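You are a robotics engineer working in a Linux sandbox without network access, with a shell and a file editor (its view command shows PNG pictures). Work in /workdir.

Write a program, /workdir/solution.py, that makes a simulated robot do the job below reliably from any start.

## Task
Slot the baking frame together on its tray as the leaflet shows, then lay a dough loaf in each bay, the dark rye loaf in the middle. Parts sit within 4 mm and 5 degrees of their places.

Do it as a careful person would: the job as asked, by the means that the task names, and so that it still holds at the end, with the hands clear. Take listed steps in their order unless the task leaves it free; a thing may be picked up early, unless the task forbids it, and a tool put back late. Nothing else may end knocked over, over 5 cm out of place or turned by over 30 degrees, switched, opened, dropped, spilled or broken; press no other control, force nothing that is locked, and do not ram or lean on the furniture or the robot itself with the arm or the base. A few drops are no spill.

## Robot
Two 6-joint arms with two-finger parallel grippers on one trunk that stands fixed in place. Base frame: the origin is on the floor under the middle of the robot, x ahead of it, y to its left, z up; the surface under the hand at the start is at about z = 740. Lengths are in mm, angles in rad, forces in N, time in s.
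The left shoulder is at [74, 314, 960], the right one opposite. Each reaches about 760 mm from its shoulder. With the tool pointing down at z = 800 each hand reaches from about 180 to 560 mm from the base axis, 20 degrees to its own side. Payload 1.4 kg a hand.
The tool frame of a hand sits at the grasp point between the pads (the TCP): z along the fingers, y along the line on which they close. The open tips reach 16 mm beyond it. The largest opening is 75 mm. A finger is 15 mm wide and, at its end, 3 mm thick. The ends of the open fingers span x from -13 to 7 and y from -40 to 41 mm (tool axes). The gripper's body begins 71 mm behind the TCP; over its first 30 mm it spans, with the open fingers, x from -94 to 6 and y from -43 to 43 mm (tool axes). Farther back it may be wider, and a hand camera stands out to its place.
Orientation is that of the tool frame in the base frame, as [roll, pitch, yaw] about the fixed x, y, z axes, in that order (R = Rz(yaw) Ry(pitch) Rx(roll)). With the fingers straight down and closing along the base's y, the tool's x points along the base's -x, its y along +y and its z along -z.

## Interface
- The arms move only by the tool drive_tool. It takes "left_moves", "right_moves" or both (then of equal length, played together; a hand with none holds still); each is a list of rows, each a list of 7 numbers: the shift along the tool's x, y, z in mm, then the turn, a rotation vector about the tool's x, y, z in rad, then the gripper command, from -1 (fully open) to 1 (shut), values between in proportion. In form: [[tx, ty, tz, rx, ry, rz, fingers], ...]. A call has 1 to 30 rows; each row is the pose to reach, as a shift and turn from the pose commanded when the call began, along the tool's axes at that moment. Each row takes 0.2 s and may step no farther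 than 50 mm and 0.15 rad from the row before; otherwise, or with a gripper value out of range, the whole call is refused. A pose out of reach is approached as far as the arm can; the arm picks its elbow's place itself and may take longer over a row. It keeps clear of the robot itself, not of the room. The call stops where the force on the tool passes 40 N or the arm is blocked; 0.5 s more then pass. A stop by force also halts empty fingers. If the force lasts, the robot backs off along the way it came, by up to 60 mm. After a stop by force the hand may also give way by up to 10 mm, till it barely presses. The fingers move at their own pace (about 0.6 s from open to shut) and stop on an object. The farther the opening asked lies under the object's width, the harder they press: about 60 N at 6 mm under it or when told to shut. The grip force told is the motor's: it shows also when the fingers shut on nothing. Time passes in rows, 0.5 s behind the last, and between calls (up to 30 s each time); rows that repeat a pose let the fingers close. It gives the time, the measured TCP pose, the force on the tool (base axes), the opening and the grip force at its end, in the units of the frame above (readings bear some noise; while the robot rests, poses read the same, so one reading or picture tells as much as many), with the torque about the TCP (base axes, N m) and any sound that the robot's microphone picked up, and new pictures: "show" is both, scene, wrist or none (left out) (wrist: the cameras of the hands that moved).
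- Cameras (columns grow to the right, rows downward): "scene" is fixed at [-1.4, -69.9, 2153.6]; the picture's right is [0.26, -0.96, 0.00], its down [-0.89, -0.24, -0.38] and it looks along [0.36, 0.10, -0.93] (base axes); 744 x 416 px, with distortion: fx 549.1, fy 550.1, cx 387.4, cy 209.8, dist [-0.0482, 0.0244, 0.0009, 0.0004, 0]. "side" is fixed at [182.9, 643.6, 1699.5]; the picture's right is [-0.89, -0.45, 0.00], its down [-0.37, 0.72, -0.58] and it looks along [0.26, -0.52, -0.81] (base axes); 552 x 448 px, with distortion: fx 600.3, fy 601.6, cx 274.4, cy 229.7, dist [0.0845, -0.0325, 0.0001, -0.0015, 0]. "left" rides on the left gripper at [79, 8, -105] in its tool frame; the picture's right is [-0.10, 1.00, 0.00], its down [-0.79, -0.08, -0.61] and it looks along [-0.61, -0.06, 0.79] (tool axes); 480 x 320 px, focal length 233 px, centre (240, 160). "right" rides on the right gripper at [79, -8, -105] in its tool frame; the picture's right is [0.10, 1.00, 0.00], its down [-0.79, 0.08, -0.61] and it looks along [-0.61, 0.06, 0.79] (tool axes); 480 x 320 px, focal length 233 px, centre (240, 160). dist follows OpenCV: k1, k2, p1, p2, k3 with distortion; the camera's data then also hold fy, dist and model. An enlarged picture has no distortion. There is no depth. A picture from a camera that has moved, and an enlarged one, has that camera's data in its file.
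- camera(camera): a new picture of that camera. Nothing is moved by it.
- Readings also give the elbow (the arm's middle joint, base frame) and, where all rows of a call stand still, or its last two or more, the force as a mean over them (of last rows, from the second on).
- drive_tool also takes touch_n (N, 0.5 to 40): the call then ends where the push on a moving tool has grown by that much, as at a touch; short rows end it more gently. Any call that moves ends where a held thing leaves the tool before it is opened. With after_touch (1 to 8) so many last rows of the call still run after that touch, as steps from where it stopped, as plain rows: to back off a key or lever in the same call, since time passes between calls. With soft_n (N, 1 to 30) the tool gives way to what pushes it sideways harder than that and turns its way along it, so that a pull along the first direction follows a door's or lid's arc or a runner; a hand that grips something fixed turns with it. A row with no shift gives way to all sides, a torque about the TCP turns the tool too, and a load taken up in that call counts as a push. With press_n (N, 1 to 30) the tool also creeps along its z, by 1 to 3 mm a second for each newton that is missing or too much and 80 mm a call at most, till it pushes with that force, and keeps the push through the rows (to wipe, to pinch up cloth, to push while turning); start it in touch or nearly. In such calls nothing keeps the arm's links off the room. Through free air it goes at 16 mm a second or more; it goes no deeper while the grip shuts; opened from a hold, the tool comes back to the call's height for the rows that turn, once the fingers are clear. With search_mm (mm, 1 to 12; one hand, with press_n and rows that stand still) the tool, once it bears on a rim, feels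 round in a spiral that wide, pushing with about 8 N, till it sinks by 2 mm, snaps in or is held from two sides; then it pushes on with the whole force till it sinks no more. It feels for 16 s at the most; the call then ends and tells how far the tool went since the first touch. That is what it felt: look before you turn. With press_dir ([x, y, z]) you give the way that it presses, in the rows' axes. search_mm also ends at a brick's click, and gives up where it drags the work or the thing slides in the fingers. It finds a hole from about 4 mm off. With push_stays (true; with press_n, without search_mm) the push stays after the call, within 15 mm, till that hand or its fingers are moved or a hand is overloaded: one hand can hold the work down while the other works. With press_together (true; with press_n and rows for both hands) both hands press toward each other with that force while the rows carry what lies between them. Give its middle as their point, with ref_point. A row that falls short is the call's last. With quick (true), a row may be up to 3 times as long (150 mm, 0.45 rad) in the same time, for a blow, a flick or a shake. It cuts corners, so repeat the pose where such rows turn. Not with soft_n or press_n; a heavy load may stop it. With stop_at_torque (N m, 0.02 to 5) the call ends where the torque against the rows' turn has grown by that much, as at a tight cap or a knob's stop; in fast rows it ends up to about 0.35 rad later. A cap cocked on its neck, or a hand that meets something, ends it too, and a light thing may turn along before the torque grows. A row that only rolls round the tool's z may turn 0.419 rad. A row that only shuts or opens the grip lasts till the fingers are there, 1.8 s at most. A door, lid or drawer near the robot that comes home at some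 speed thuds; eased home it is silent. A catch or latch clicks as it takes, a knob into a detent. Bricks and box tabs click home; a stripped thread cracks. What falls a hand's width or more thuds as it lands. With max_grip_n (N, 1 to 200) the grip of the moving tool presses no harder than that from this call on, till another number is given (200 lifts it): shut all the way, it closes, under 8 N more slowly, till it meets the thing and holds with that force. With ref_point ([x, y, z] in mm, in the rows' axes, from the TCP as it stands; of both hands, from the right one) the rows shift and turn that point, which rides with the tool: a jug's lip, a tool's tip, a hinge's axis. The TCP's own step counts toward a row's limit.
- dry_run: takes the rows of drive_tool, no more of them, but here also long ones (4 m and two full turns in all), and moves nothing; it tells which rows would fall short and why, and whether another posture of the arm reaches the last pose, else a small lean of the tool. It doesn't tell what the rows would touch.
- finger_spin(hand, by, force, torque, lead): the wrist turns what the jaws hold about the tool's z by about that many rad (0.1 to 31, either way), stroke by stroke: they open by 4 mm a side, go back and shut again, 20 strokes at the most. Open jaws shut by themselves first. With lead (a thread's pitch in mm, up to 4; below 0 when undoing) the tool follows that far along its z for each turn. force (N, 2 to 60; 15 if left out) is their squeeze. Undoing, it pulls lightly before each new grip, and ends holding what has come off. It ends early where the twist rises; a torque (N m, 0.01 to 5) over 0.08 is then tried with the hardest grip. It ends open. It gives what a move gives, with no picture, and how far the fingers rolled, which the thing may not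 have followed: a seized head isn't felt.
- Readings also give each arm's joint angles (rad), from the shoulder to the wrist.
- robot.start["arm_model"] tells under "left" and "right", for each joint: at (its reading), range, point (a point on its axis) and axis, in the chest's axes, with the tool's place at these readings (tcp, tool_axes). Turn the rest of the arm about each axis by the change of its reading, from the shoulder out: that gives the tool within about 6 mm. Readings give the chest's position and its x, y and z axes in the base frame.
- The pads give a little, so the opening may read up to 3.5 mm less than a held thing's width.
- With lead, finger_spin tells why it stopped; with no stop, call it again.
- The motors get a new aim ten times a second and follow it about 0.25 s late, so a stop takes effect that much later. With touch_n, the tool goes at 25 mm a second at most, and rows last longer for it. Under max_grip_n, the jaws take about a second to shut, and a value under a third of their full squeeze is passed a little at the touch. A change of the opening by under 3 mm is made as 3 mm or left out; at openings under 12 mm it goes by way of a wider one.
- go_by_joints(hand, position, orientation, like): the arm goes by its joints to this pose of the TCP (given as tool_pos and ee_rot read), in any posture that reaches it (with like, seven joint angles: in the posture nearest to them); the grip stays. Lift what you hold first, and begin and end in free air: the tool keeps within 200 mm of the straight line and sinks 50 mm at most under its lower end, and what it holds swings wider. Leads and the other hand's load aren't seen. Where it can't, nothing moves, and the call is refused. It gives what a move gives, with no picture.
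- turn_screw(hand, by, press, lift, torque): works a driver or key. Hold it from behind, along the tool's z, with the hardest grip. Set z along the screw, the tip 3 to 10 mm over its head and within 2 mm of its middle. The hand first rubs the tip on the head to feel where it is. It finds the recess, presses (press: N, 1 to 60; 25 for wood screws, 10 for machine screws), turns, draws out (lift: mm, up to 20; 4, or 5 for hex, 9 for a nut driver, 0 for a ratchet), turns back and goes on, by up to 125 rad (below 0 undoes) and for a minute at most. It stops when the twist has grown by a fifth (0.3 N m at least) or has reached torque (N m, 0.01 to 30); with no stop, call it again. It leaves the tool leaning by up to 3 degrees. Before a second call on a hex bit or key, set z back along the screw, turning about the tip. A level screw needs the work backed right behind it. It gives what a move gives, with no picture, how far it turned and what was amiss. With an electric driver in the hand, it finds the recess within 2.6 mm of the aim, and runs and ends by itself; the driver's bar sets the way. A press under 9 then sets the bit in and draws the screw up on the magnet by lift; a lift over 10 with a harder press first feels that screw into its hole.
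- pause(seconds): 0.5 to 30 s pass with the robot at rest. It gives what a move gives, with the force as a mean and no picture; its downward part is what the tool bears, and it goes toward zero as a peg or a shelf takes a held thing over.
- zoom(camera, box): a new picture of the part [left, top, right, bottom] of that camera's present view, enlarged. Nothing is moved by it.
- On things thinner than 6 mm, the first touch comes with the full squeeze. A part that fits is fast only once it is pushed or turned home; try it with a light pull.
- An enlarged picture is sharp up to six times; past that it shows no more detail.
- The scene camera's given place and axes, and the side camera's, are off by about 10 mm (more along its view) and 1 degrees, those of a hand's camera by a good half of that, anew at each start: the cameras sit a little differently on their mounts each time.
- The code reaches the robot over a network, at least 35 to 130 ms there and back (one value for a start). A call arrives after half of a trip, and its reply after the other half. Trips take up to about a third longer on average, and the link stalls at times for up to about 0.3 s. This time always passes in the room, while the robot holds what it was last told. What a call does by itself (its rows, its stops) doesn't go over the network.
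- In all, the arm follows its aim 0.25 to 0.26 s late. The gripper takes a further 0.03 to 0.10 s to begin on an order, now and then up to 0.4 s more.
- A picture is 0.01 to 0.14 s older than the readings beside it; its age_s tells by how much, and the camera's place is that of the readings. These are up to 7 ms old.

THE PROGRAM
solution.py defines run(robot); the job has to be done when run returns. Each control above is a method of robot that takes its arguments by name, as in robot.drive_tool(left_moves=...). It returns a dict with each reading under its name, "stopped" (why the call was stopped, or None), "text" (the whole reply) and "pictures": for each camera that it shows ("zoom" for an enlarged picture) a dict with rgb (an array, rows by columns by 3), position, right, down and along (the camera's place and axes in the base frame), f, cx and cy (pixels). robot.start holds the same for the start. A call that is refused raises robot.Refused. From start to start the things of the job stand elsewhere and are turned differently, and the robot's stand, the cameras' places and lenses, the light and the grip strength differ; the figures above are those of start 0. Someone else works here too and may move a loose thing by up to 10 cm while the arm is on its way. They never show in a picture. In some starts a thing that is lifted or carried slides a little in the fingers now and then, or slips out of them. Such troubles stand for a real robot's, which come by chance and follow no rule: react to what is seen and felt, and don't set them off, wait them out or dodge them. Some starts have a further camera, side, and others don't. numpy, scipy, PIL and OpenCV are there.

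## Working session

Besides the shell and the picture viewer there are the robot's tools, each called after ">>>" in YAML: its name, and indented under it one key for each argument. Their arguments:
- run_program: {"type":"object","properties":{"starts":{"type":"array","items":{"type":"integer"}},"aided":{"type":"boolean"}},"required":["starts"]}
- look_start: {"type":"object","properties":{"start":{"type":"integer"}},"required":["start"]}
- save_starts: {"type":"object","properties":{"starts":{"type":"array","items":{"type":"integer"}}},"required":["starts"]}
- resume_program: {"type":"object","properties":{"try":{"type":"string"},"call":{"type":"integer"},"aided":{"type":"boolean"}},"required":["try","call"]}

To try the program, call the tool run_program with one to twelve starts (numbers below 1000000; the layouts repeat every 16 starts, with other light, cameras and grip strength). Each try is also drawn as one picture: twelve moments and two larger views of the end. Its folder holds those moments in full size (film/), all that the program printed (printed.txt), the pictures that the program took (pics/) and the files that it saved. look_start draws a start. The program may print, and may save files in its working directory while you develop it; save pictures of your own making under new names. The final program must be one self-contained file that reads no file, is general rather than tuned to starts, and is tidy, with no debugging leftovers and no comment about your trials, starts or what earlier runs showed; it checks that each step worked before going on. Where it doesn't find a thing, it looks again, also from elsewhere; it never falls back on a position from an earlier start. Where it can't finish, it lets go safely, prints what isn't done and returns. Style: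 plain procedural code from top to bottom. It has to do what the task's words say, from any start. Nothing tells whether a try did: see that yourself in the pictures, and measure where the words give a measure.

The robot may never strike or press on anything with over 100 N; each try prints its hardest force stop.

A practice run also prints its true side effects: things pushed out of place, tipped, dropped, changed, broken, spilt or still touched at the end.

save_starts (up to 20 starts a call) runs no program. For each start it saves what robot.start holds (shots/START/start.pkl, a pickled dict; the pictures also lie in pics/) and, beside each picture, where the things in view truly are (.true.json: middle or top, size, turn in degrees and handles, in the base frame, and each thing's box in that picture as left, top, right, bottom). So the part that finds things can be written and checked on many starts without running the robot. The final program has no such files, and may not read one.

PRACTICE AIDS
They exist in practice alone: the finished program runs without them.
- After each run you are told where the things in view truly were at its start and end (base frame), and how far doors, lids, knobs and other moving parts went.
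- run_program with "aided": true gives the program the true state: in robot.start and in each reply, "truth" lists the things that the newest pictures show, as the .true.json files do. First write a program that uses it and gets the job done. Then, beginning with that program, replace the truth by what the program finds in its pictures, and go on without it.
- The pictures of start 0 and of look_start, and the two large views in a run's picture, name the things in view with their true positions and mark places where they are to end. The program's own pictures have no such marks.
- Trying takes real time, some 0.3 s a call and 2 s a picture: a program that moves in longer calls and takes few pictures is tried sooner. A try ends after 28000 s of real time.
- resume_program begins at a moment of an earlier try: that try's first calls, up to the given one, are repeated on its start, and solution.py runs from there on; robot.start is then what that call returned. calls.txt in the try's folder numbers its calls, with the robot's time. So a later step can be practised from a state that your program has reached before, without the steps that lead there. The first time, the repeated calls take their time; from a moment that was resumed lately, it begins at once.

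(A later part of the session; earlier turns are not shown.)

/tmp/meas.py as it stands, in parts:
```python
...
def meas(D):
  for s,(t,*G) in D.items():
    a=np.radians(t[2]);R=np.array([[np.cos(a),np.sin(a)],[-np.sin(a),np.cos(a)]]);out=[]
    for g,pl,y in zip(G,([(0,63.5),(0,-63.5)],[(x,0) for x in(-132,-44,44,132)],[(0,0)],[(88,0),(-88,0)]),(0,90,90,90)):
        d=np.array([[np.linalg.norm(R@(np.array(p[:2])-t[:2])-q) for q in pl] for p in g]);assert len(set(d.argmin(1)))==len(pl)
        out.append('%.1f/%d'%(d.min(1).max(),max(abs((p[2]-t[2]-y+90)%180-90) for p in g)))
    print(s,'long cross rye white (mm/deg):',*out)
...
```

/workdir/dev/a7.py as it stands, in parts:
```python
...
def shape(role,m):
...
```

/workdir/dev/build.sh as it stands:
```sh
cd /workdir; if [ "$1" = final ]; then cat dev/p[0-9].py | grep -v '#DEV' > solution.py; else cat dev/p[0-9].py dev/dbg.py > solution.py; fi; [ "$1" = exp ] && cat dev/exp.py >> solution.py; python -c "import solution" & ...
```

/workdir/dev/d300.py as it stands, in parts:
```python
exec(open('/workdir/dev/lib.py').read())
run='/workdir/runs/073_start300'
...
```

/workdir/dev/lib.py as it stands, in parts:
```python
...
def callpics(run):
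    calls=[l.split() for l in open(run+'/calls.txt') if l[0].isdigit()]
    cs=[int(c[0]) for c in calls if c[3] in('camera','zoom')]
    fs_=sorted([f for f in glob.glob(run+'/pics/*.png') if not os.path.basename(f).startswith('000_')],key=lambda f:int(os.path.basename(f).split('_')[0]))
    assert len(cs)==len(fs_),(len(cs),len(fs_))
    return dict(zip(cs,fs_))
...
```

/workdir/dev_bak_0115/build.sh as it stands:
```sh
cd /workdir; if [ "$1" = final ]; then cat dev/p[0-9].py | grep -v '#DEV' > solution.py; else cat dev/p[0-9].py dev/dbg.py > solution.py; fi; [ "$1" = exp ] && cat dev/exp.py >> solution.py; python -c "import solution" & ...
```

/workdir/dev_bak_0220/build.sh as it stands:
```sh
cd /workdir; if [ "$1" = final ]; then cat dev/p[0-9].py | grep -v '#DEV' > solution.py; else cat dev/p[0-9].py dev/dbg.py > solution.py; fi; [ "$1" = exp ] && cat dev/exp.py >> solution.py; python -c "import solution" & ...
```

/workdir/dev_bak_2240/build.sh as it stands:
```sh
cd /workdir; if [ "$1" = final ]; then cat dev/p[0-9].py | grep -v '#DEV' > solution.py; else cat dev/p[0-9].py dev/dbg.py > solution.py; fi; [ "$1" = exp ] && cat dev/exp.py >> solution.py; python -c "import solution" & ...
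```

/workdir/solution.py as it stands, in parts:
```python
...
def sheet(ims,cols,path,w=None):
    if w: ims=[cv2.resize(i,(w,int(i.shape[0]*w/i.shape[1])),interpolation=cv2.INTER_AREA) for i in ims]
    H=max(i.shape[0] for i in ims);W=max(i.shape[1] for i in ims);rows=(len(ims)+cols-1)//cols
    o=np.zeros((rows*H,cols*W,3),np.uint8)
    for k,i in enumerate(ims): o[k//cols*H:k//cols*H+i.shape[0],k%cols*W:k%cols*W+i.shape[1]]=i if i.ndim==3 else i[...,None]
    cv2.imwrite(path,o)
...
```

>>> run_program:
  starts: [2005,3228,3229,3230,3231,3216,3217,3218,3225,3232,3238,3084]
  aided: true

```text
start 2005: the program ran to its end; ended at 832 s after 526 calls; force stops 0; side effects: none; picture: runs/090_start2005/film.png
truly, at the start (base frame, mm): frame baking tray middle [415.0, -20.0, 748.0], turned -88.0 degrees; long frame side middle [549.0, -43.0, 767.0], turned -87.0 degrees; long frame side middle [629.0, -21.0, 767.0], turned -95.0 degrees; frame cross board middle [447.0, 189.0, 767.0], turned 6.0 degrees; frame cross board middle [392.0, 237.0, 767.0], turned 6.0 degrees; frame cross board middle [350.0, 284.0, 767.0], turned -6.0 degrees; frame cross board middle [588.0, 318.0, 767.0], turned 6.0 degrees; rye dough loaf middle [273.0, -378.0, 771.0], turned -68.0 degrees; white dough loaf middle [367.0, -387.0, 771.0], turned -60.0 degrees; white dough loaf middle [538.0, -321.0, 771.0], turned 61.0 degrees; floured loaf board middle [408.0, -358.0, 746.0], turned -72.0 degrees
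truly, at the end (base frame, mm): frame baking tray middle [415.0, -20.0, 748.0], turned -88.0 degrees; long frame side middle [479.0, -20.0, 771.0], turned -89.0 degrees; long frame side middle [352.0, -23.0, 771.0], turned -89.0 degrees; frame cross board middle [418.0, -153.0, 772.0], turned 1.0 degrees; frame cross board middle [417.0, -65.0, 772.0], turned 1.0 degrees; frame cross board middle [415.0, 23.0, 771.0], turned 1.0 degrees; frame cross board middle [413.0, 111.0, 771.0], turned 1.0 degrees; rye dough loaf middle [413.0, -20.0, 763.0], turned 2.0 degrees; white dough loaf middle [417.0, -109.0, 763.0], turned 2.0 degrees; white dough loaf middle [412.0, 67.0, 763.0], turned 2.0 degrees
The frame is together and the loaves are in their bays.
calls 526 real 832

start 3228: the program ran to its end; ended at 1061 s after 659 calls; force stops 0; side effects: none; picture: runs/090_start3228/film.png
truly, at the start (base frame, mm): frame baking tray middle [478.0, -84.0, 748.0], turned -97.0 degrees; long frame side middle [646.0, -115.0, 767.0], turned -95.0 degrees; long frame side middle [690.0, -92.0, 767.0], turned -90.0 degrees; frame cross board middle [544.0, 129.0, 767.0], turned -2.0 degrees; frame cross board middle [565.0, 178.0, 767.0], turned 2.0 degrees; frame cross board middle [604.0, 248.0, 767.0], turned -5.0 degrees; frame cross board middle [513.0, 339.0, 767.0], turned 25.0 degrees; rye dough loaf middle [392.0, -478.0, 765.0], turned -80.0 degrees; white dough loaf middle [456.0, -341.0, 771.0], turned -77.0 degrees; white dough loaf middle [694.0, -362.0, 767.0], turned -107.0 degrees; floured loaf board middle [541.0, -398.0, 746.0], turned -84.0 degrees
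truly, at the end (base frame, mm): frame baking tray middle [478.0, -84.0, 748.0], turned -97.0 degrees; long frame side middle [542.0, -92.0, 771.0], turned -97.0 degrees; long frame side middle [415.0, -78.0, 771.0], turned -97.0 degrees; frame cross board middle [463.0, -216.0, 771.0], turned -7.0 degrees; frame cross board middle [484.0, -42.0, 772.0], turned -7.0 degrees; frame cross board middle [474.0, -129.0, 772.0], turned -7.0 degrees; frame cross board middle [494.0, 46.0, 771.0], turned -7.0 degrees; rye dough loaf middle [477.0, -85.0, 763.0], turned 173.0 degrees; white dough loaf middle [486.0, 2.0, 763.0], turned -6.0 degrees; white dough loaf middle [468.0, -172.0, 763.0], turned 173.0 degrees
The frame is together and the loaves are in their bays.
calls 659 real 1007

start 3229: the program ran to its end; ended at 867 s after 551 calls; force stops 0; side effects: none; picture: runs/090_start3229/film.png
truly, at the start (base frame, mm): frame baking tray middle [314.0, -106.0, 748.0], turned -87.0 degrees; long frame side middle [473.0, -71.0, 767.0], turned -97.0 degrees; long frame side middle [580.0, -114.0, 767.0], turned -80.0 degrees; frame cross board middle [348.0, 122.0, 767.0], turned -9.0 degrees; frame cross board middle [401.0, 187.0, 767.0], turned -7.0 degrees; frame cross board middle [436.0, 245.0, 767.0], turned -1.0 degrees; frame cross board middle [364.0, 318.0, 767.0], turned -19.0 degrees; rye dough loaf middle [259.0, -450.0, 766.0], turned -11.0 degrees; white dough loaf middle [222.0, -350.0, 759.0], turned -87.0 degrees; white dough loaf middle [526.0, -433.0, 771.0], turned 142.0 degrees; floured loaf board middle [435.0, -460.0, 746.0], turned -109.0 degrees
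truly, at the end (base frame, mm): frame baking tray middle [314.0, -106.0, 748.0], turned -87.0 degrees; long frame side middle [377.0, -104.0, 771.0], turned -87.0 degrees; long frame side middle [251.0, -109.0, 771.0], turned -87.0 degrees; frame cross board middle [321.0, -238.0, 771.0], turned 2.0 degrees; frame cross board middle [312.0, -63.0, 772.0], turned 2.0 degrees; frame cross board middle [317.0, -151.0, 772.0], turned 2.0 degrees; frame cross board middle [307.0, 25.0, 771.0], turned 2.0 degrees; rye dough loaf middle [314.0, -107.0, 763.0], turned 3.0 degrees; white dough loaf middle [319.0, -194.0, 763.0], turned -177.0 degrees; white dough loaf middle [309.0, -20.0, 763.0], turned -177.0 degrees; floured loaf board middle [435.0, -460.0, 746.0], turned -109.0 degrees
The frame is together and the loaves are in their bays.
calls 551 real 883

start 3230: the program ran to its end; ended at 757 s after 459 calls; force stops 0; side effects: none; picture: runs/090_start3230/film.png
truly, at the start (base frame, mm): frame baking tray middle [424.0, 68.0, 748.0], turned -81.0 degrees; long frame side middle [594.0, 77.0, 767.0], turned -93.0 degrees; long frame side middle [671.0, 54.0, 767.0], turned -81.0 degrees; frame cross board middle [577.0, 282.0, 767.0], turned 1.0 degrees; frame cross board middle [543.0, 340.0, 767.0], turned -8.0 degrees; frame cross board middle [463.0, 397.0, 767.0], turned -1.0 degrees; frame cross board middle [518.0, 471.0, 767.0], turned 10.0 degrees; rye dough loaf middle [369.0, -354.0, 771.0], turned 107.0 degrees; white dough loaf middle [454.0, -293.0, 771.0], turned -96.0 degrees; white dough loaf middle [615.0, -287.0, 766.0], turned -131.0 degrees; floured loaf board middle [454.0, -293.0, 746.0], turned -91.0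 degrees
truly, at the end (base frame, mm): frame baking tray middle [424.0, 68.0, 748.0], turned -81.0 degrees; long frame side middle [486.0, 76.0, 771.0], turned -82.0 degrees; long frame side middle [361.0, 57.0, 771.0], turned -82.0 degrees; frame cross board middle [404.0, 197.0, 771.0], turned 8.0 degrees; frame cross board middle [417.0, 110.0, 772.0], turned 8.0 degrees; frame cross board middle [430.0, 23.0, 772.0], turned 8.0 degrees; frame cross board middle [443.0, -64.0, 771.0], turned 8.0 degrees; rye dough loaf middle [423.0, 66.0, 763.0], turned -171.0 degrees; white dough loaf middle [411.0, 156.0, 763.0], turned -172.0 degrees; white dough loaf middle [437.0, -21.0, 763.0], turned -172.0 degrees; floured loaf board middle [454.0, -293.0, 746.0], turned -91.0 degrees
The frame is together and the loaves are in their bays.
calls 459 real 737

start 3231: the program ran to its end; ended at 742 s after 463 calls; force stops 0; side effects: none; picture: runs/090_start3231/film.png
truly, at the start (base frame, mm): frame baking tray middle [430.0, -109.0, 748.0], turned 73.0 degrees; long frame side middle [597.0, -112.0, 767.0], turned -90.0 degrees; long frame side middle [649.0, -72.0, 767.0], turned -94.0 degrees; frame cross board middle [508.0, 132.0, 767.0], turned 3.0 degrees; frame cross board middle [495.0, 188.0, 767.0], turned -9.0 degrees; frame cross board middle [511.0, 250.0, 767.0], turned -7.0 degrees; frame cross board middle [512.0, 322.0, 767.0], turned 7.0 degrees; rye dough loaf middle [314.0, -384.0, 759.0], turned -92.0 degrees; white dough loaf middle [577.0, -395.0, 771.0], turned 114.0 degrees; white dough loaf middle [691.0, -371.0, 759.0], turned 166.0 degrees; floured loaf board middle [508.0, -417.0, 746.0], turned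 -82.0 degrees
truly, at the end (base frame, mm): frame baking tray middle [430.0, -109.0, 748.0], turned 73.0 degrees; long frame side middle [492.0, -129.0, 771.0], turned -107.0 degrees; long frame side middle [371.0, -90.0, 771.0], turned -107.0 degrees; frame cross board middle [392.0, -235.0, 771.0], turned -18.0 degrees; frame cross board middle [419.0, -151.0, 771.0], turned -18.0 degrees; frame cross board middle [445.0, -67.0, 772.0], turned -18.0 degrees; frame cross board middle [470.0, 17.0, 771.0], turned -18.0 degrees; rye dough loaf middle [429.0, -109.0, 763.0], turned -18.0 degrees; white dough loaf middle [454.0, -26.0, 763.0], turned 162.0 degrees; white dough loaf middle [404.0, -193.0, 763.0], turned 163.0 degrees; floured loaf board middle [508.0, -417.0, 746.0], turned -82.0 degrees
The frame is together and the loaves are in their bays.
calls 463 real 731

start 3216: the program ran to its end; ended at 857 s after 525 calls; force stops 0; side effects: none; picture: runs/090_start3216/film.png
truly, at the start (base frame, mm): frame baking tray middle [451.0, 9.0, 748.0], turned -95.0 degrees; long frame side middle [605.0, 34.0, 767.0], turned -92.0 degrees; long frame side middle [651.0, 73.0, 767.0], turned -88.0 degrees; frame cross board middle [465.0, 236.0, 767.0], turned 2.0 degrees; frame cross board middle [426.0, 304.0, 767.0], turned 0.0 degrees; frame cross board middle [476.0, 346.0, 767.0], turned 4.0 degrees; frame cross board middle [486.0, 422.0, 767.0], turned 18.0 degrees; rye dough loaf middle [386.0, -242.0, 771.0], turned -83.0 degrees; white dough loaf middle [543.0, -290.0, 771.0], turned 139.0 degrees; white dough loaf middle [703.0, -278.0, 759.0], turned 150.0 degrees; floured loaf board middle [515.0, -283.0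, 746.0], turned -86.0 degrees
truly, at the end (base frame, mm): frame baking tray middle [451.0, 9.0, 748.0], turned -95.0 degrees; long frame side middle [514.0, 3.0, 771.0], turned -96.0 degrees; long frame side middle [388.0, 16.0, 771.0], turned -96.0 degrees; frame cross board middle [447.0, -35.0, 771.0], turned -6.0 degrees; frame cross board middle [438.0, -122.0, 772.0], turned -6.0 degrees; frame cross board middle [456.0, 53.0, 772.0], turned -6.0 degrees; frame cross board middle [464.0, 140.0, 772.0], turned -6.0 degrees; rye dough loaf middle [449.0, 9.0, 763.0], turned -4.0 degrees; white dough loaf middle [443.0, -78.0, 763.0], turned 174.0 degrees; white dough loaf middle [458.0, 95.0, 763.0], turned 174.0 degrees
The frame is together and the loaves are in their bays.
calls 525 real 844

start 3217: the program ran to its end; ended at 752 s after 465 calls; force stops 0; side effects: none; picture: runs/090_start3217/film.png
truly, at the start (base frame, mm): frame baking tray middle [383.0, -108.0, 748.0], turned 87.0 degrees; long frame side middle [520.0, -115.0, 767.0], turned -93.0 degrees; long frame side middle [574.0, -4.0, 767.0], turned -92.0 degrees; frame cross board middle [338.0, 110.0, 767.0], turned -3.0 degrees; frame cross board middle [522.0, 191.0, 767.0], turned 3.0 degrees; frame cross board middle [405.0, 241.0, 767.0], turned -4.0 degrees; frame cross board middle [452.0, 332.0, 767.0], turned 26.0 degrees; rye dough loaf middle [285.0, -390.0, 765.0], turned 112.0 degrees; white dough loaf middle [482.0, -369.0, 771.0], turned -120.0 degrees; white dough loaf middle [626.0, -378.0, 765.0], turned 159.0 degrees; floured loaf board middle [454.0, -412.0, 746.0], turned -82.0 degrees
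truly, at the end (base frame, mm): frame baking tray middle [383.0, -108.0, 748.0], turned 87.0 degrees; long frame side middle [445.0, -112.0, 771.0], turned -93.0 degrees; long frame side middle [319.0, -105.0, 771.0], turned -93.0 degrees; frame cross board middle [375.0, -240.0, 771.0], turned -3.0 degrees; frame cross board middle [384.0, -65.0, 772.0], turned -3.0 degrees; frame cross board middle [379.0, -152.0, 772.0], turned -3.0 degrees; frame cross board middle [389.0, 23.0, 771.0], turned -4.0 degrees; rye dough loaf middle [384.0, -108.0, 763.0], turned 178.0 degrees; white dough loaf middle [389.0, -20.0, 763.0], turned 177.0 degrees; white dough loaf middle [379.0, -196.0, 763.0], turned 177.0 degrees; floured loaf board middle [454.0, -412.0, 746.0], turned -82.0 degrees
The frame is together and the loaves are in their bays.
calls 465 real 777

start 3218: the program ran to its end; ended at 869 s after 558 calls; force stops 0; side effects: none; picture: runs/090_start3218/film.png
truly, at the start (base frame, mm): frame baking tray middle [434.0, 6.0, 748.0], turned -87.0 degrees; long frame side middle [586.0, -40.0, 767.0], turned -96.0 degrees; long frame side middle [665.0, -44.0, 767.0], turned -77.0 degrees; frame cross board middle [525.0, 231.0, 767.0], turned -11.0 degrees; frame cross board middle [493.0, 283.0, 767.0], turned 6.0 degrees; frame cross board middle [489.0, 346.0, 767.0], turned -7.0 degrees; frame cross board middle [490.0, 427.0, 767.0], turned -22.0 degrees; rye dough loaf middle [411.0, -290.0, 771.0], turned 58.0 degrees; white dough loaf middle [530.0, -312.0, 771.0], turned -92.0 degrees; white dough loaf middle [712.0, -313.0, 759.0], turned 133.0 degrees; floured loaf board middle [530.0, -312.0, 746.0], turned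 -87.0 degrees
truly, at the end (base frame, mm): frame baking tray middle [434.0, 6.0, 748.0], turned -87.0 degrees; long frame side middle [498.0, 10.0, 771.0], turned -87.0 degrees; long frame side middle [371.0, 3.0, 771.0], turned -87.0 degrees; frame cross board middle [428.0, 138.0, 772.0], turned 3.0 degrees; frame cross board middle [437.0, -37.0, 771.0], turned 3.0 degrees; frame cross board middle [441.0, -125.0, 771.0], turned 3.0 degrees; frame cross board middle [431.0, 51.0, 771.0], turned 3.0 degrees; rye dough loaf middle [432.0, 6.0, 763.0], turned 4.0 degrees; white dough loaf middle [428.0, 93.0, 763.0], turned 4.0 degrees; white dough loaf middle [438.0, -81.0, 763.0], turned -178.0 degrees
The frame is together and the loaves are in their bays.
calls 558 real 877

start 3225: the program ran to its end; ended at 1189 s after 714 calls; force stops 0; side effects: none; picture: runs/090_start3225/film.png
truly, at the start (base frame, mm): frame baking tray middle [492.0, 57.0, 748.0], turned -101.0 degrees; long frame side middle [659.0, 72.0, 767.0], turned -90.0 degrees; long frame side middle [704.0, 71.0, 767.0], turned -92.0 degrees; frame cross board middle [480.0, 270.0, 767.0], turned 0.0 degrees; frame cross board middle [557.0, 330.0, 767.0], turned -13.0 degrees; frame cross board middle [550.0, 382.0, 767.0], turned 3.0 degrees; frame cross board middle [469.0, 433.0, 767.0], turned 9.0 degrees; rye dough loaf middle [433.0, -232.0, 771.0], turned -126.0 degrees; white dough loaf middle [661.0, -195.0, 771.0], turned 7.0 degrees; white dough loaf middle [680.0, -320.0, 771.0], turned 17.0 degrees; floured loaf board middle [559.0, -260.0, 746.0], turned -98.0 degrees
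truly, at the end (base frame, mm): frame baking tray middle [492.0, 57.0, 748.0], turned -101.0 degrees; long frame side middle [554.0, 45.0, 771.0], turned -101.0 degrees; long frame side middle [430.0, 69.0, 771.0], turned -101.0 degrees; frame cross board middle [484.0, 14.0, 771.0], turned -11.0 degrees; frame cross board middle [467.0, -73.0, 771.0], turned -11.0 degrees; frame cross board middle [517.0, 187.0, 771.0], turned -11.0 degrees; frame cross board middle [500.0, 100.0, 771.0], turned -11.0 degrees; rye dough loaf middle [490.0, 58.0, 763.0], turned 170.0 degrees; white dough loaf middle [508.0, 144.0, 763.0], turned -10.0 degrees; white dough loaf middle [474.0, -29.0, 763.0], turned -10.0 degrees
The frame is together and the loaves are in their bays.
calls 714 real 1078

start 3232: the program ran to its end; ended at 1037 s after 672 calls; force stops 0; side effects: none; picture: runs/090_start3232/film.png
truly, at the start (base frame, mm): frame baking tray middle [451.0, 9.0, 748.0], turned -95.0 degrees; long frame side middle [605.0, 34.0, 767.0], turned -92.0 degrees; long frame side middle [651.0, 73.0, 767.0], turned -88.0 degrees; frame cross board middle [465.0, 236.0, 767.0], turned 2.0 degrees; frame cross board middle [426.0, 304.0, 767.0], turned 0.0 degrees; frame cross board middle [476.0, 346.0, 767.0], turned 4.0 degrees; frame cross board middle [486.0, 422.0, 767.0], turned 18.0 degrees; rye dough loaf middle [386.0, -242.0, 771.0], turned -83.0 degrees; white dough loaf middle [543.0, -290.0, 771.0], turned 139.0 degrees; white dough loaf middle [703.0, -278.0, 759.0], turned 150.0 degrees; floured loaf board middle [515.0, -283.0, 746.0], turned -86.0 degrees
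truly, at the end (base frame, mm): frame baking tray middle [451.0, 9.0, 748.0], turned -95.0 degrees; long frame side middle [515.0, 2.0, 771.0], turned -95.0 degrees; long frame side middle [388.0, 14.0, 771.0], turned -95.0 degrees; frame cross board middle [448.0, -35.0, 771.0], turned -6.0 degrees; frame cross board middle [440.0, -123.0, 771.0], turned -6.0 degrees; frame cross board middle [456.0, 52.0, 771.0], turned -6.0 degrees; frame cross board middle [463.0, 139.0, 771.0], turned -6.0 degrees; rye dough loaf middle [449.0, 8.0, 763.0], turned -4.0 degrees; white dough loaf middle [459.0, 95.0, 763.0], turned 175.0 degrees; white dough loaf middle [443.0, -78.0, 763.0], turned 174.0 degrees
The frame is together and the loaves are in their bays.
calls 672 real 988

start 3238: the program ran to its end; ended at 934 s after 618 calls; force stops 0; side effects: none; picture: runs/090_start3238/film.png
truly, at the start (base frame, mm): frame baking tray middle [464.0, -71.0, 748.0], turned -90.0 degrees; long frame side middle [609.0, -122.0, 767.0], turned -92.0 degrees; long frame side middle [647.0, -77.0, 767.0], turned -91.0 degrees; frame cross board middle [428.0, 139.0, 767.0], turned 1.0 degrees; frame cross board middle [537.0, 195.0, 767.0], turned 1.0 degrees; frame cross board middle [544.0, 252.0, 767.0], turned 5.0 degrees; frame cross board middle [533.0, 313.0, 767.0], turned 13.0 degrees; rye dough loaf middle [354.0, -498.0, 771.0], turned 105.0 degrees; white dough loaf middle [469.0, -428.0, 771.0], turned -77.0 degrees; white dough loaf middle [635.0, -387.0, 759.0], turned -76.0 degrees; floured loaf board middle [469.0, -428.0, 746.0], turned -72.0 degrees
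truly, at the end (base frame, mm): frame baking tray middle [464.0, -72.0, 748.0], turned -90.0 degrees; long frame side middle [529.0, -72.0, 771.0], turned -90.0 degrees; long frame side middle [402.0, -73.0, 771.0], turned -90.0 degrees; frame cross board middle [466.0, -204.0, 772.0], turned 0.0 degrees; frame cross board middle [466.0, -116.0, 771.0], turned 0.0 degrees; frame cross board middle [465.0, -28.0, 771.0], turned 0.0 degrees; frame cross board middle [464.0, 60.0, 771.0], turned 0.0 degrees; rye dough loaf middle [464.0, -70.0, 763.0], turned -180.0 degrees; white dough loaf middle [464.0, 16.0, 763.0], turned 1.0 degrees; white dough loaf middle [465.0, -158.0, 763.0], turned -180.0 degrees; floured loaf board middle [468.0, -428.0, 746.0], turned -72.0 degrees
The frame is together and the loaves are in their bays.
calls 618 real 910

start 3084: the program ran to its end; ended at 1286 s after 741 calls; force stops 0; side effects: none; picture: runs/090_start3084/film.png
truly, at the start (base frame, mm): frame baking tray middle [478.0, -84.0, 748.0], turned -97.0 degrees; long frame side middle [646.0, -115.0, 767.0], turned -95.0 degrees; long frame side middle [690.0, -92.0, 767.0], turned -90.0 degrees; frame cross board middle [544.0, 129.0, 767.0], turned -2.0 degrees; frame cross board middle [565.0, 177.0, 767.0], turned 2.0 degrees; frame cross board middle [604.0, 248.0, 767.0], turned -5.0 degrees; frame cross board middle [513.0, 339.0, 767.0], turned 25.0 degrees; rye dough loaf middle [392.0, -478.0, 765.0], turned -80.0 degrees; white dough loaf middle [456.0, -342.0, 771.0], turned -77.0 degrees; white dough loaf middle [694.0, -362.0, 767.0], turned -107.0 degrees; floured loaf board middle [541.0, -398.0, 746.0], turned -84.0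 degrees
truly, at the end (base frame, mm): frame baking tray middle [478.0, -84.0, 748.0], turned -97.0 degrees; long frame side middle [540.0, -92.0, 771.0], turned -97.0 degrees; long frame side middle [414.0, -78.0, 771.0], turned -97.0 degrees; frame cross board middle [462.0, -216.0, 771.0], turned -6.0 degrees; frame cross board middle [482.0, -41.0, 771.0], turned -6.0 degrees; frame cross board middle [472.0, -129.0, 771.0], turned -6.0 degrees; frame cross board middle [493.0, 46.0, 771.0], turned -6.0 degrees; rye dough loaf middle [478.0, -85.0, 763.0], turned -5.0 degrees; white dough loaf middle [487.0, 3.0, 763.0], turned -6.0 degrees; white dough loaf middle [468.0, -174.0, 763.0], turned 173.0 degrees
The frame is together and the loaves are in their bays.
calls 741 real 1145
```

```bash
cd /workdir; for d in runs/090_start*; do echo "$d drops $(grep -c DROPPED $d/log.txt) putfail $(grep -c 'PUT FAILED' $d/log.txt) standup $(grep -c '== stand up' $d/log.txt) stopped $(grep STOPPED $d/log.txt | grep -vc 'left the tool')"; done; grep -A22 "== cross -132" runs/090_start2005/log.txt | grep -v "  look" | head -24 | cut -c1-140; sh dev/build.sh final; cmp solution.py solution_089.py && echo same
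```

```text
runs/090_start2005 drops 0 putfail 0 standup 0 stopped 0
runs/090_start3084 drops 1 putfail 0 standup 0 stopped 0
runs/090_start3216 drops 0 putfail 0 standup 0 stopped 0
runs/090_start3217 drops 0 putfail 0 standup 0 stopped 0
runs/090_start3218 drops 0 putfail 0 standup 0 stopped 0
runs/090_start3225 drops 0 putfail 0 standup 0 stopped 0
runs/090_start3228 drops 1 putfail 0 standup 0 stopped 0
runs/090_start3229 drops 0 putfail 0 standup 0 stopped 0
runs/090_start3230 drops 0 putfail 0 standup 0 stopped 0
runs/090_start3231 drops 0 putfail 0 standup 0 stopped 0
runs/090_start3232 drops 0 putfail 1 standup 0 stopped 0
runs/090_start3238 drops 0 putfail 1 standup 0 stopped 0
c168 == cross -132.0 L4(u20 t39)
c180 grip miss 1.3
c186 in hand [2.5 0.1 0.7 | 0.05 0.34 0.02] w11.5 f60.0
c192 z806 miss 0.6 [0.0 0.2 1.1 | 0.04 -0.22 -0.21]
c198 z778 miss 1.3 [0.7 -0.9 0.7 | 0.05 -0.42 0.11]
c199 dipped [0.2 0.2 5.2 | 0.40 -0.33 0.64]
c203 seated [-0.2 -0.4 1.4 | -0.13 -0.26 0.14]
c209 left at [0.2 0.4 0.0 | -0.00 -0.00 -0.13]
c209 == cross -44.0 L1(u40 t8)
c217 grip miss 1.4
c223 in hand [1.9 -0.0 0.1 | 0.09 0.42 -0.08] w11.5 f59.6
2444 solution.py
same
```

>>> run_program:
  starts: [2012,2013,2014,2015]
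  aided: false

```text
start 2012: the program ran to its end; ended at 1098 s after 717 calls; force stops 0; side effects: none; picture: runs/091_start2012/film.png
truly, at the start (base frame, mm): frame baking tray middle [478.0, -84.0, 748.0], turned -97.0 degrees; long frame side middle [646.0, -115.0, 767.0], turned -95.0 degrees; long frame side middle [690.0, -92.0, 767.0], turned -90.0 degrees; frame cross board middle [544.0, 129.0, 767.0], turned -2.0 degrees; frame cross board middle [565.0, 177.0, 767.0], turned 2.0 degrees; frame cross board middle [604.0, 248.0, 767.0], turned -5.0 degrees; frame cross board middle [513.0, 339.0, 767.0], turned 25.0 degrees; rye dough loaf middle [392.0, -478.0, 765.0], turned -80.0 degrees; white dough loaf middle [456.0, -342.0, 771.0], turned -77.0 degrees; white dough loaf middle [694.0, -362.0, 767.0], turned -107.0 degrees; floured loaf board middle [541.0, -398.0, 746.0], turned -84.0 degrees
truly, at the end (base frame, mm): frame baking tray middle [478.0, -84.0, 748.0], turned -97.0 degrees; long frame side middle [541.0, -93.0, 771.0], turned -97.0 degrees; long frame side middle [415.0, -78.0, 771.0], turned -97.0 degrees; frame cross board middle [463.0, -217.0, 772.0], turned -7.0 degrees; frame cross board middle [483.0, -42.0, 771.0], turned -7.0 degrees; frame cross board middle [473.0, -129.0, 771.0], turned -7.0 degrees; frame cross board middle [493.0, 46.0, 771.0], turned -7.0 degrees; rye dough loaf middle [478.0, -84.0, 763.0], turned -7.0 degrees; white dough loaf middle [487.0, 2.0, 763.0], turned -7.0 degrees; white dough loaf middle [468.0, -172.0, 763.0], turned 174.0 degrees
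The frame is together and the loaves are in their bays.

start 2013: the program ran to its end; ended at 845 s after 538 calls; force stops 0; side effects: none; picture: runs/091_start2013/film.png
truly, at the start (base frame, mm): frame baking tray middle [314.0, -106.0, 748.0], turned -87.0 degrees; long frame side middle [473.0, -71.0, 767.0], turned -97.0 degrees; long frame side middle [580.0, -114.0, 767.0], turned -80.0 degrees; frame cross board middle [348.0, 122.0, 767.0], turned -9.0 degrees; frame cross board middle [401.0, 187.0, 767.0], turned -7.0 degrees; frame cross board middle [436.0, 245.0, 767.0], turned -1.0 degrees; frame cross board middle [364.0, 318.0, 767.0], turned -19.0 degrees; rye dough loaf middle [259.0, -450.0, 766.0], turned -11.0 degrees; white dough loaf middle [222.0, -350.0, 759.0], turned -87.0 degrees; white dough loaf middle [526.0, -433.0, 771.0], turned 142.0 degrees; floured loaf board middle [435.0, -460.0, 746.0], turned -109.0 degrees; baking frame leaflet middle [739.0, 9.0, 873.0], turned -94.0 degrees
truly, at the end (base frame, mm): frame baking tray middle [314.0, -106.0, 748.0], turned -87.0 degrees; long frame side middle [378.0, -104.0, 771.0], turned -87.0 degrees; long frame side middle [251.0, -109.0, 771.0], turned -87.0 degrees; frame cross board middle [321.0, -238.0, 772.0], turned 2.0 degrees; frame cross board middle [313.0, -63.0, 772.0], turned 2.0 degrees; frame cross board middle [316.0, -151.0, 772.0], turned 2.0 degrees; frame cross board middle [308.0, 25.0, 771.0], turned 2.0 degrees; rye dough loaf middle [313.0, -106.0, 763.0], turned 2.0 degrees; white dough loaf middle [318.0, -195.0, 763.0], turned -178.0 degrees; white dough loaf middle [310.0, -21.0, 763.0], turned -179.0 degrees; floured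 loaf board middle [435.0, -460.0, 746.0], turned -109.0 degrees
The frame is together and the loaves are in their bays.

start 2014: the program ran to its end; ended at 823 s after 505 calls; force stops 0; side effects: none; picture: runs/091_start2014/film.png
truly, at the start (base frame, mm): frame baking tray middle [424.0, 68.0, 748.0], turned -81.0 degrees; long frame side middle [594.0, 77.0, 767.0], turned -93.0 degrees; long frame side middle [671.0, 54.0, 767.0], turned -81.0 degrees; frame cross board middle [577.0, 282.0, 767.0], turned 1.0 degrees; frame cross board middle [543.0, 340.0, 767.0], turned -8.0 degrees; frame cross board middle [463.0, 397.0, 767.0], turned -1.0 degrees; frame cross board middle [518.0, 471.0, 767.0], turned 10.0 degrees; rye dough loaf middle [369.0, -354.0, 771.0], turned 107.0 degrees; white dough loaf middle [454.0, -293.0, 771.0], turned -96.0 degrees; white dough loaf middle [615.0, -287.0, 766.0], turned -131.0 degrees; floured loaf board middle [454.0, -293.0, 746.0], turned -91.0 degrees
truly, at the end (base frame, mm): frame baking tray middle [425.0, 68.0, 748.0], turned -81.0 degrees; long frame side middle [487.0, 77.0, 771.0], turned -82.0 degrees; long frame side middle [361.0, 58.0, 771.0], turned -82.0 degrees; frame cross board middle [405.0, 198.0, 772.0], turned 8.0 degrees; frame cross board middle [418.0, 111.0, 772.0], turned 8.0 degrees; frame cross board middle [431.0, 24.0, 771.0], turned 8.0 degrees; frame cross board middle [443.0, -63.0, 771.0], turned 8.0 degrees; rye dough loaf middle [423.0, 67.0, 763.0], turned -171.0 degrees; white dough loaf middle [411.0, 154.0, 763.0], turned 9.0 degrees; white dough loaf middle [437.0, -20.0, 763.0], turned -171.0 degrees; floured loaf board middle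 [454.0, -293.0, 746.0], turned -91.0 degrees
The frame is together and the loaves are in their bays.

start 2015: the program ran to its end; ended at 888 s after 576 calls; force stops 0; side effects: none; picture: runs/091_start2015/film.png
truly, at the start (base frame, mm): frame baking tray middle [430.0, -109.0, 748.0], turned 73.0 degrees; long frame side middle [597.0, -112.0, 767.0], turned -90.0 degrees; long frame side middle [649.0, -72.0, 767.0], turned -94.0 degrees; frame cross board middle [508.0, 132.0, 767.0], turned 3.0 degrees; frame cross board middle [495.0, 188.0, 767.0], turned -9.0 degrees; frame cross board middle [511.0, 250.0, 767.0], turned -7.0 degrees; frame cross board middle [512.0, 322.0, 767.0], turned 7.0 degrees; rye dough loaf middle [314.0, -384.0, 759.0], turned -92.0 degrees; white dough loaf middle [577.0, -395.0, 771.0], turned 114.0 degrees; white dough loaf middle [691.0, -371.0, 759.0], turned 166.0 degrees; floured loaf board middle [508.0, -417.0, 746.0], turned -82.0 degrees
truly, at the end (base frame, mm): frame baking tray middle [430.0, -109.0, 748.0], turned 73.0 degrees; long frame side middle [492.0, -127.0, 771.0], turned -107.0 degrees; long frame side middle [370.0, -91.0, 771.0], turned -107.0 degrees; frame cross board middle [393.0, -236.0, 771.0], turned -17.0 degrees; frame cross board middle [419.0, -151.0, 771.0], turned -17.0 degrees; frame cross board middle [444.0, -67.0, 771.0], turned -17.0 degrees; frame cross board middle [469.0, 18.0, 771.0], turned -17.0 degrees; rye dough loaf middle [428.0, -108.0, 763.0], turned -15.0 degrees; white dough loaf middle [455.0, -25.0, 763.0], turned 162.0 degrees; white dough loaf middle [404.0, -192.0, 763.0], turned 164.0 degrees; floured loaf board middle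 [508.0, -417.0, 746.0], turned -82.0 degrees
The frame is together and the loaves are in their bays.
```

```bash
cd /workdir && cmp solution.py solution_089.py && echo "solution.py = tested final"; cat > /tmp/m2.py <<'E'
import sys;sys.path.insert(0,'/tmp')
from meas import meas
meas({2012:((478,-84,-97),[(541,-93,-97),(415,-78,-97)],[(463,-217,-7),(483,-42,-7),(473,-129,-7),(493,46,-7)],[(478,-84,-7)],[(487,2,-7),(468,-172,174)]),
2013:((314,-106,-87),[(378,-104,-87),(251,-109,-87)],[(321,-238,2),(313,-63,2),(316,-151,2),(308,25,2)],[(313,-106,2)],[(318,-195,-178),(310,-21,-179)]),
2014:((425,68,-81),[(487,77,-82),(361,58,-82)],[(405,198,8),(418,111,8),(431,24,8),(443,-63,8)],[(423,67,-171)],[(411,154,9),(437,-20,-171)]),
2015:((430,-109,73),[(492,-127,-107),(370,-91,-107)],[(393,-236,-17),(419,-151,-17),(444,-67,-17),(469,18,-17)],[(428,-108,-15)],[(455,-25,162),(404,-192,164)])})
E
python /tmp/m2.py; python - <<'E'
import glob,re
exec(open('/workdir/dev/lib.py').read())
runs=sorted(glob.glob('runs/089_start*')+glob.glob('runs/091_start*'))
for r in runs+['runs/088_start3215','runs/088_start3209']:
    s=''.join(l.split()[3][0] for l in open(r+'/calls.txt') if l[0].isdigit())
    print(r[5:],[(m.start()+1,s[m.start()-14:m.start()]+'|'+s[m.end():m.end()+5]) for m in re.finditer('zzzz+' if r!='runs/088_start3215' else 'dzz(?=d)',s) if m.start()>40])
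ims=[]
for r in runs:
    P=callpics(r);z=[c for c in sorted(P) if 'zoom' in P[c]]
    i=cv2.imread(P[z[-2]]);i=cv2.resize(i,(400,int(400*i.shape[0]/i.shape[1])))[:330];cv2.putText(i,r[-4:],(5,25),0,.8,(0,0,255),2);ims.append(i)
sheet(ims,4,'/tmp/ends.jpg')
E
```

```text
solution.py = tested final
2012 long cross rye white (mm/deg): 1.7/0 2.3/0 0.0/0 2.2/1
2013 long cross rye white (mm/deg): 1.4/0 1.6/1 1.0/1 2.9/2
2014 long cross rye white (mm/deg): 1.3/1 2.7/1 2.2/0 2.1/0
2015 long cross rye white (mm/deg): 1.4/0 1.9/0 2.2/2 1.2/1
089_start2000 [(281, 'zcddzzcdddzzcd|dzzcd'), (397, 'ddzzcddddzzcdd|dzzcd'), (473, 'dddzzcddddzzcd|ddzzc')]
089_start2001 [(198, 'dzzcdcdcdddgdd|ddcdc'), (360, 'zcdzzcddddzzcd|dzzcd'), (386, 'dcddcdddddddgd|dcdcd'), (431, 'cddzzcddddzzcd|gddzz')]
089_start2002 [(509, 'ddzzcddddzzcdd|dzzcd'), (532, 'zzcdcdcddddddd|dcdcd'), (547, 'zzzzzzzzzdcdcd|dzzcd'), (620, 'dddzzcddddzzcd|gdzzc')]
089_start2003 [(371, 'ddzzcdzzcdcddd|ddcdc'), (388, 'zzzzzzzddcdcdd|ddzzc'), (464, 'ddzzcddddzzcdd|ddzzc')]
089_start2004 [(335, 'ddzzcddddzzcdd|dcdzz'), (342, 'ddzzcddzzzzdcd|dcdcd'), (357, 'zzzzzdcdcdzzcd|dcdzz'), (364, 'dcdzzcdzzzzdcd|dcdcd'), (435, 'cddzzcddddzzcd|dzzcd')]
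089_start2005 [(185, 'zcdzzcddddzzcd|ddcdc'), (247, 'cdzzcddddzzcdd|ddcdc'), (307, 'cdzzcddddzzcdd|dzzcd'), (513, 'dddzzcdddzzcdd|dzzcd'), (614, 'ddddzzcdddzzcd|dzzcd'), (704, 'ddzzcddddzzcdd|dzzcd'), (743, 'cddddddddddgdd|gdzzc')]
089_start2006 [(399, 'zcdzzcddddzzcd|dzzcd'), (474, 'zcdzzcddddzzcd|ddzzc')]
089_start2007 [(469, 'ddddzzcdddzzcd|dzzcd'), (580, 'zcdzzcddddzzcd|dzzcd')]
089_start2008 [(249, 'zcddzzcdddzzcd|dzzcd'), (407, 'ddddzzcdddzzcd|dzzcd'), (463, 'dddzzcddddzzcd|dzzcd')]
089_start2009 [(79, 'dddzzcdddzzcdd|dzzcd'), (468, 'dddzzcdddzzcdd|dzzcd'), (484, 'zzdzzcdddzzcdd|dzzcd'), (563, 'zcdzzcddddzzcd|dzzcd'), (642, 'ddzzcddddzzcdd|dzzcd'), (718, 'ddzzcddddzzcdd|dzzcd')]
089_start2010 [(212, 'dzzcdcddcdddgd|dcdcd'), (398, 'zcdzzcddddzzcd|dzzcd'), (432, 'ddcdddddddddgd|gdzzc'), (464, 'cddcdddddddddd|dzzcd')]
089_start2011 [(300, 'ddzzcddddzzcdd|dzzcd'), (324, 'zcdcddcddddddd|dzzcd'), (427, 'ddzzcddddzzcdd|ddzzc')]
091_start2012 [(399, 'ddddzzcdddzzcd|ddzzc'), (458, 'dddzzcdddzzcdd|ddzzc'), (552, 'dddzzcddddzzcd|dzzcd'), (568, 'zzdzzcdzzcdcdd|dcdcd'), (583, 'zzzzzzzzzdcdcd|dzzcd'), (611, 'ddcddddddddddd|dcdcd'), (626, 'zzzzzzzzzdcdcd|dzzcd'), (700, 'dddzzcddddzzcd|ddzzc')]
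091_start2013 [(280, 'cdddzzcdddzzcd|dcdcd'), (369, 'ddddzzcdddzzcd|ddzzc'), (385, 'zzddzzcdddzzcd|dzzcd'), (450, 'zcdzzcddddzzcd|dzzcd'), (521, 'zcdzzcddddzzcd|ddzzc')]
091_start2014 [(277, 'zcddzzcdddzzcd|dzzcd'), (295, 'dzzcdzzcdzzcdd|dcdcd'), (310, 'zzzzzzzzzdcdcd|dzzcd'), (419, 'ddzzcddddzzcdd|dzzcd'), (488, 'ddzzcddddzzcdd|dzzcd')]
091_start2015 [(395, 'dddzzcdddzzcdd|ddzzc'), (483, 'dddzzcddddzzcd|dzzcd'), (559, 'cddzzcddddzzcd|ddzzc')]
088_start3215 [(140, 'ddzcdzcddddzcd|dzcdc'), (447, 'dddddddzcdddzc|ddzcd'), (492, 'zcddddzcdddzcd|ddzcd'), (579, 'ddddddzcddddzc|dzcdz'), (640, 'zcddddzcddddzc|ddzcd'), (675, 'dddddddzcdddzc|ddzcd')]
088_start3209 [(85, 'cdddzzcddzzcdd|dzzcd'), (409, 'ddddzzcdddzzcd|dzzcd'), (425, 'zzdzzcdddzzcdd|dzzcd'), (486, 'zcdcddcddddgdd|gdcdc'), (539, 'dddzzcddddzzcd|dzzcd'), (618, 'ddzzcddddzzcdd|dzzcd'), (669, 'zzcdcdcdddddgd|dcdcd'), (724, 'ddzzcddddzzcdd|gdzzc')]
```

View /tmp/ends.jpg

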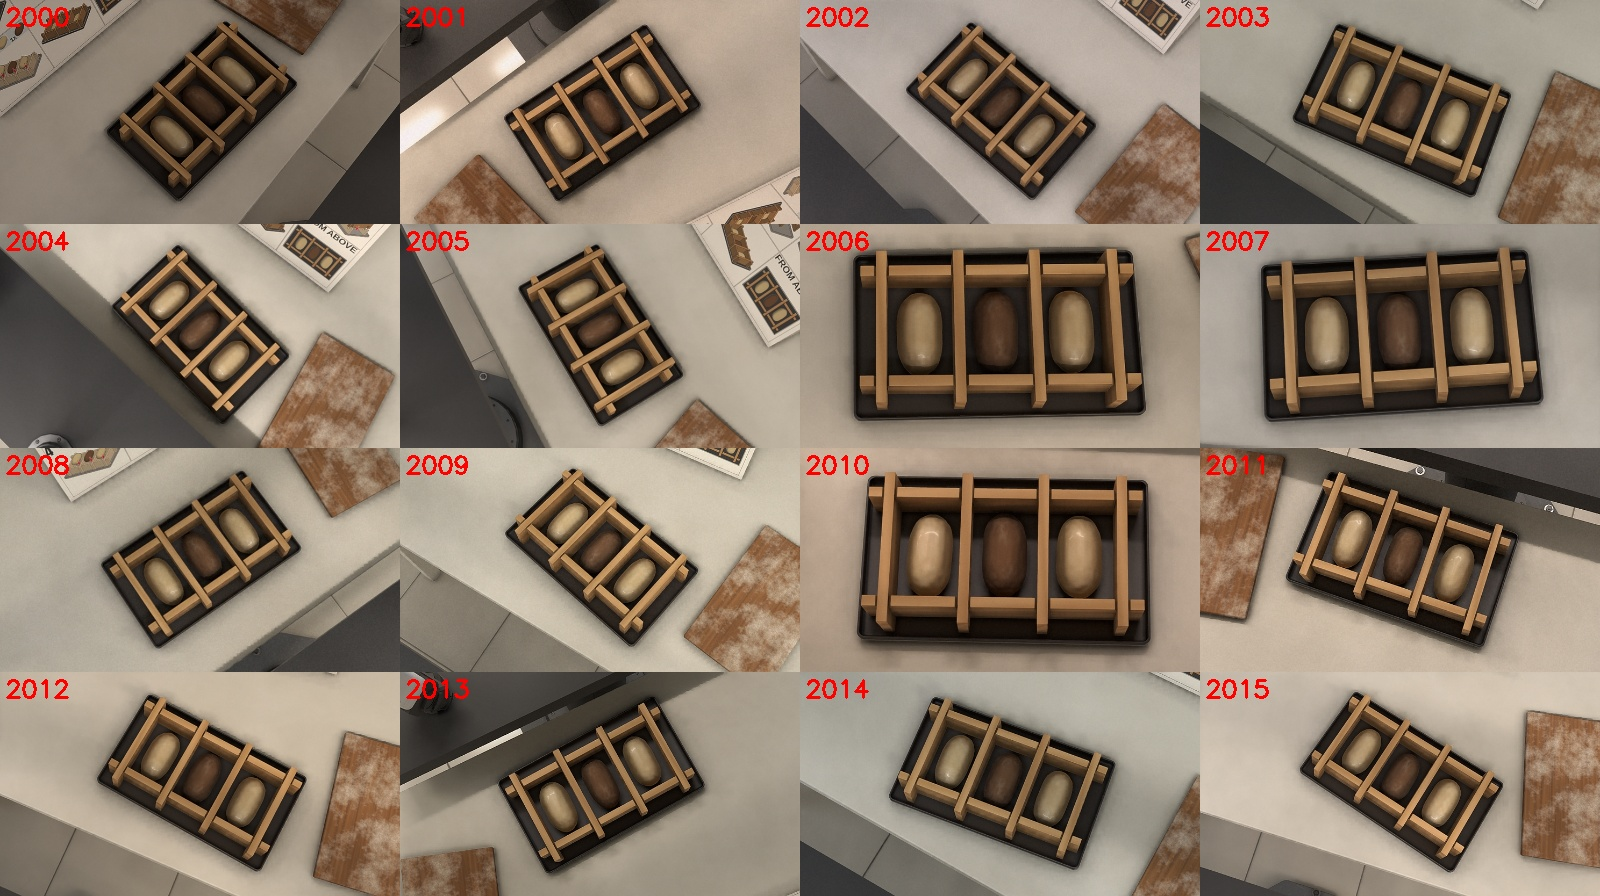

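```bash
cd /workdir && cmp solution.py solution_089.py && md5sum solution.py && python3 -m py_compile solution.py && echo compiled && wc -l solution.py && grep -n -i -E "DEV|truth|open\(|imwrite|pickle|debug" solution.py | head -20
```

```text
4f5b7ee0807731bd6997cb7cc4f2b3af  solution.py
compiled
2444 solution.py
80:    """Covariance of a pose from its deviations in mm and degrees, one for all axes or one each."""
```

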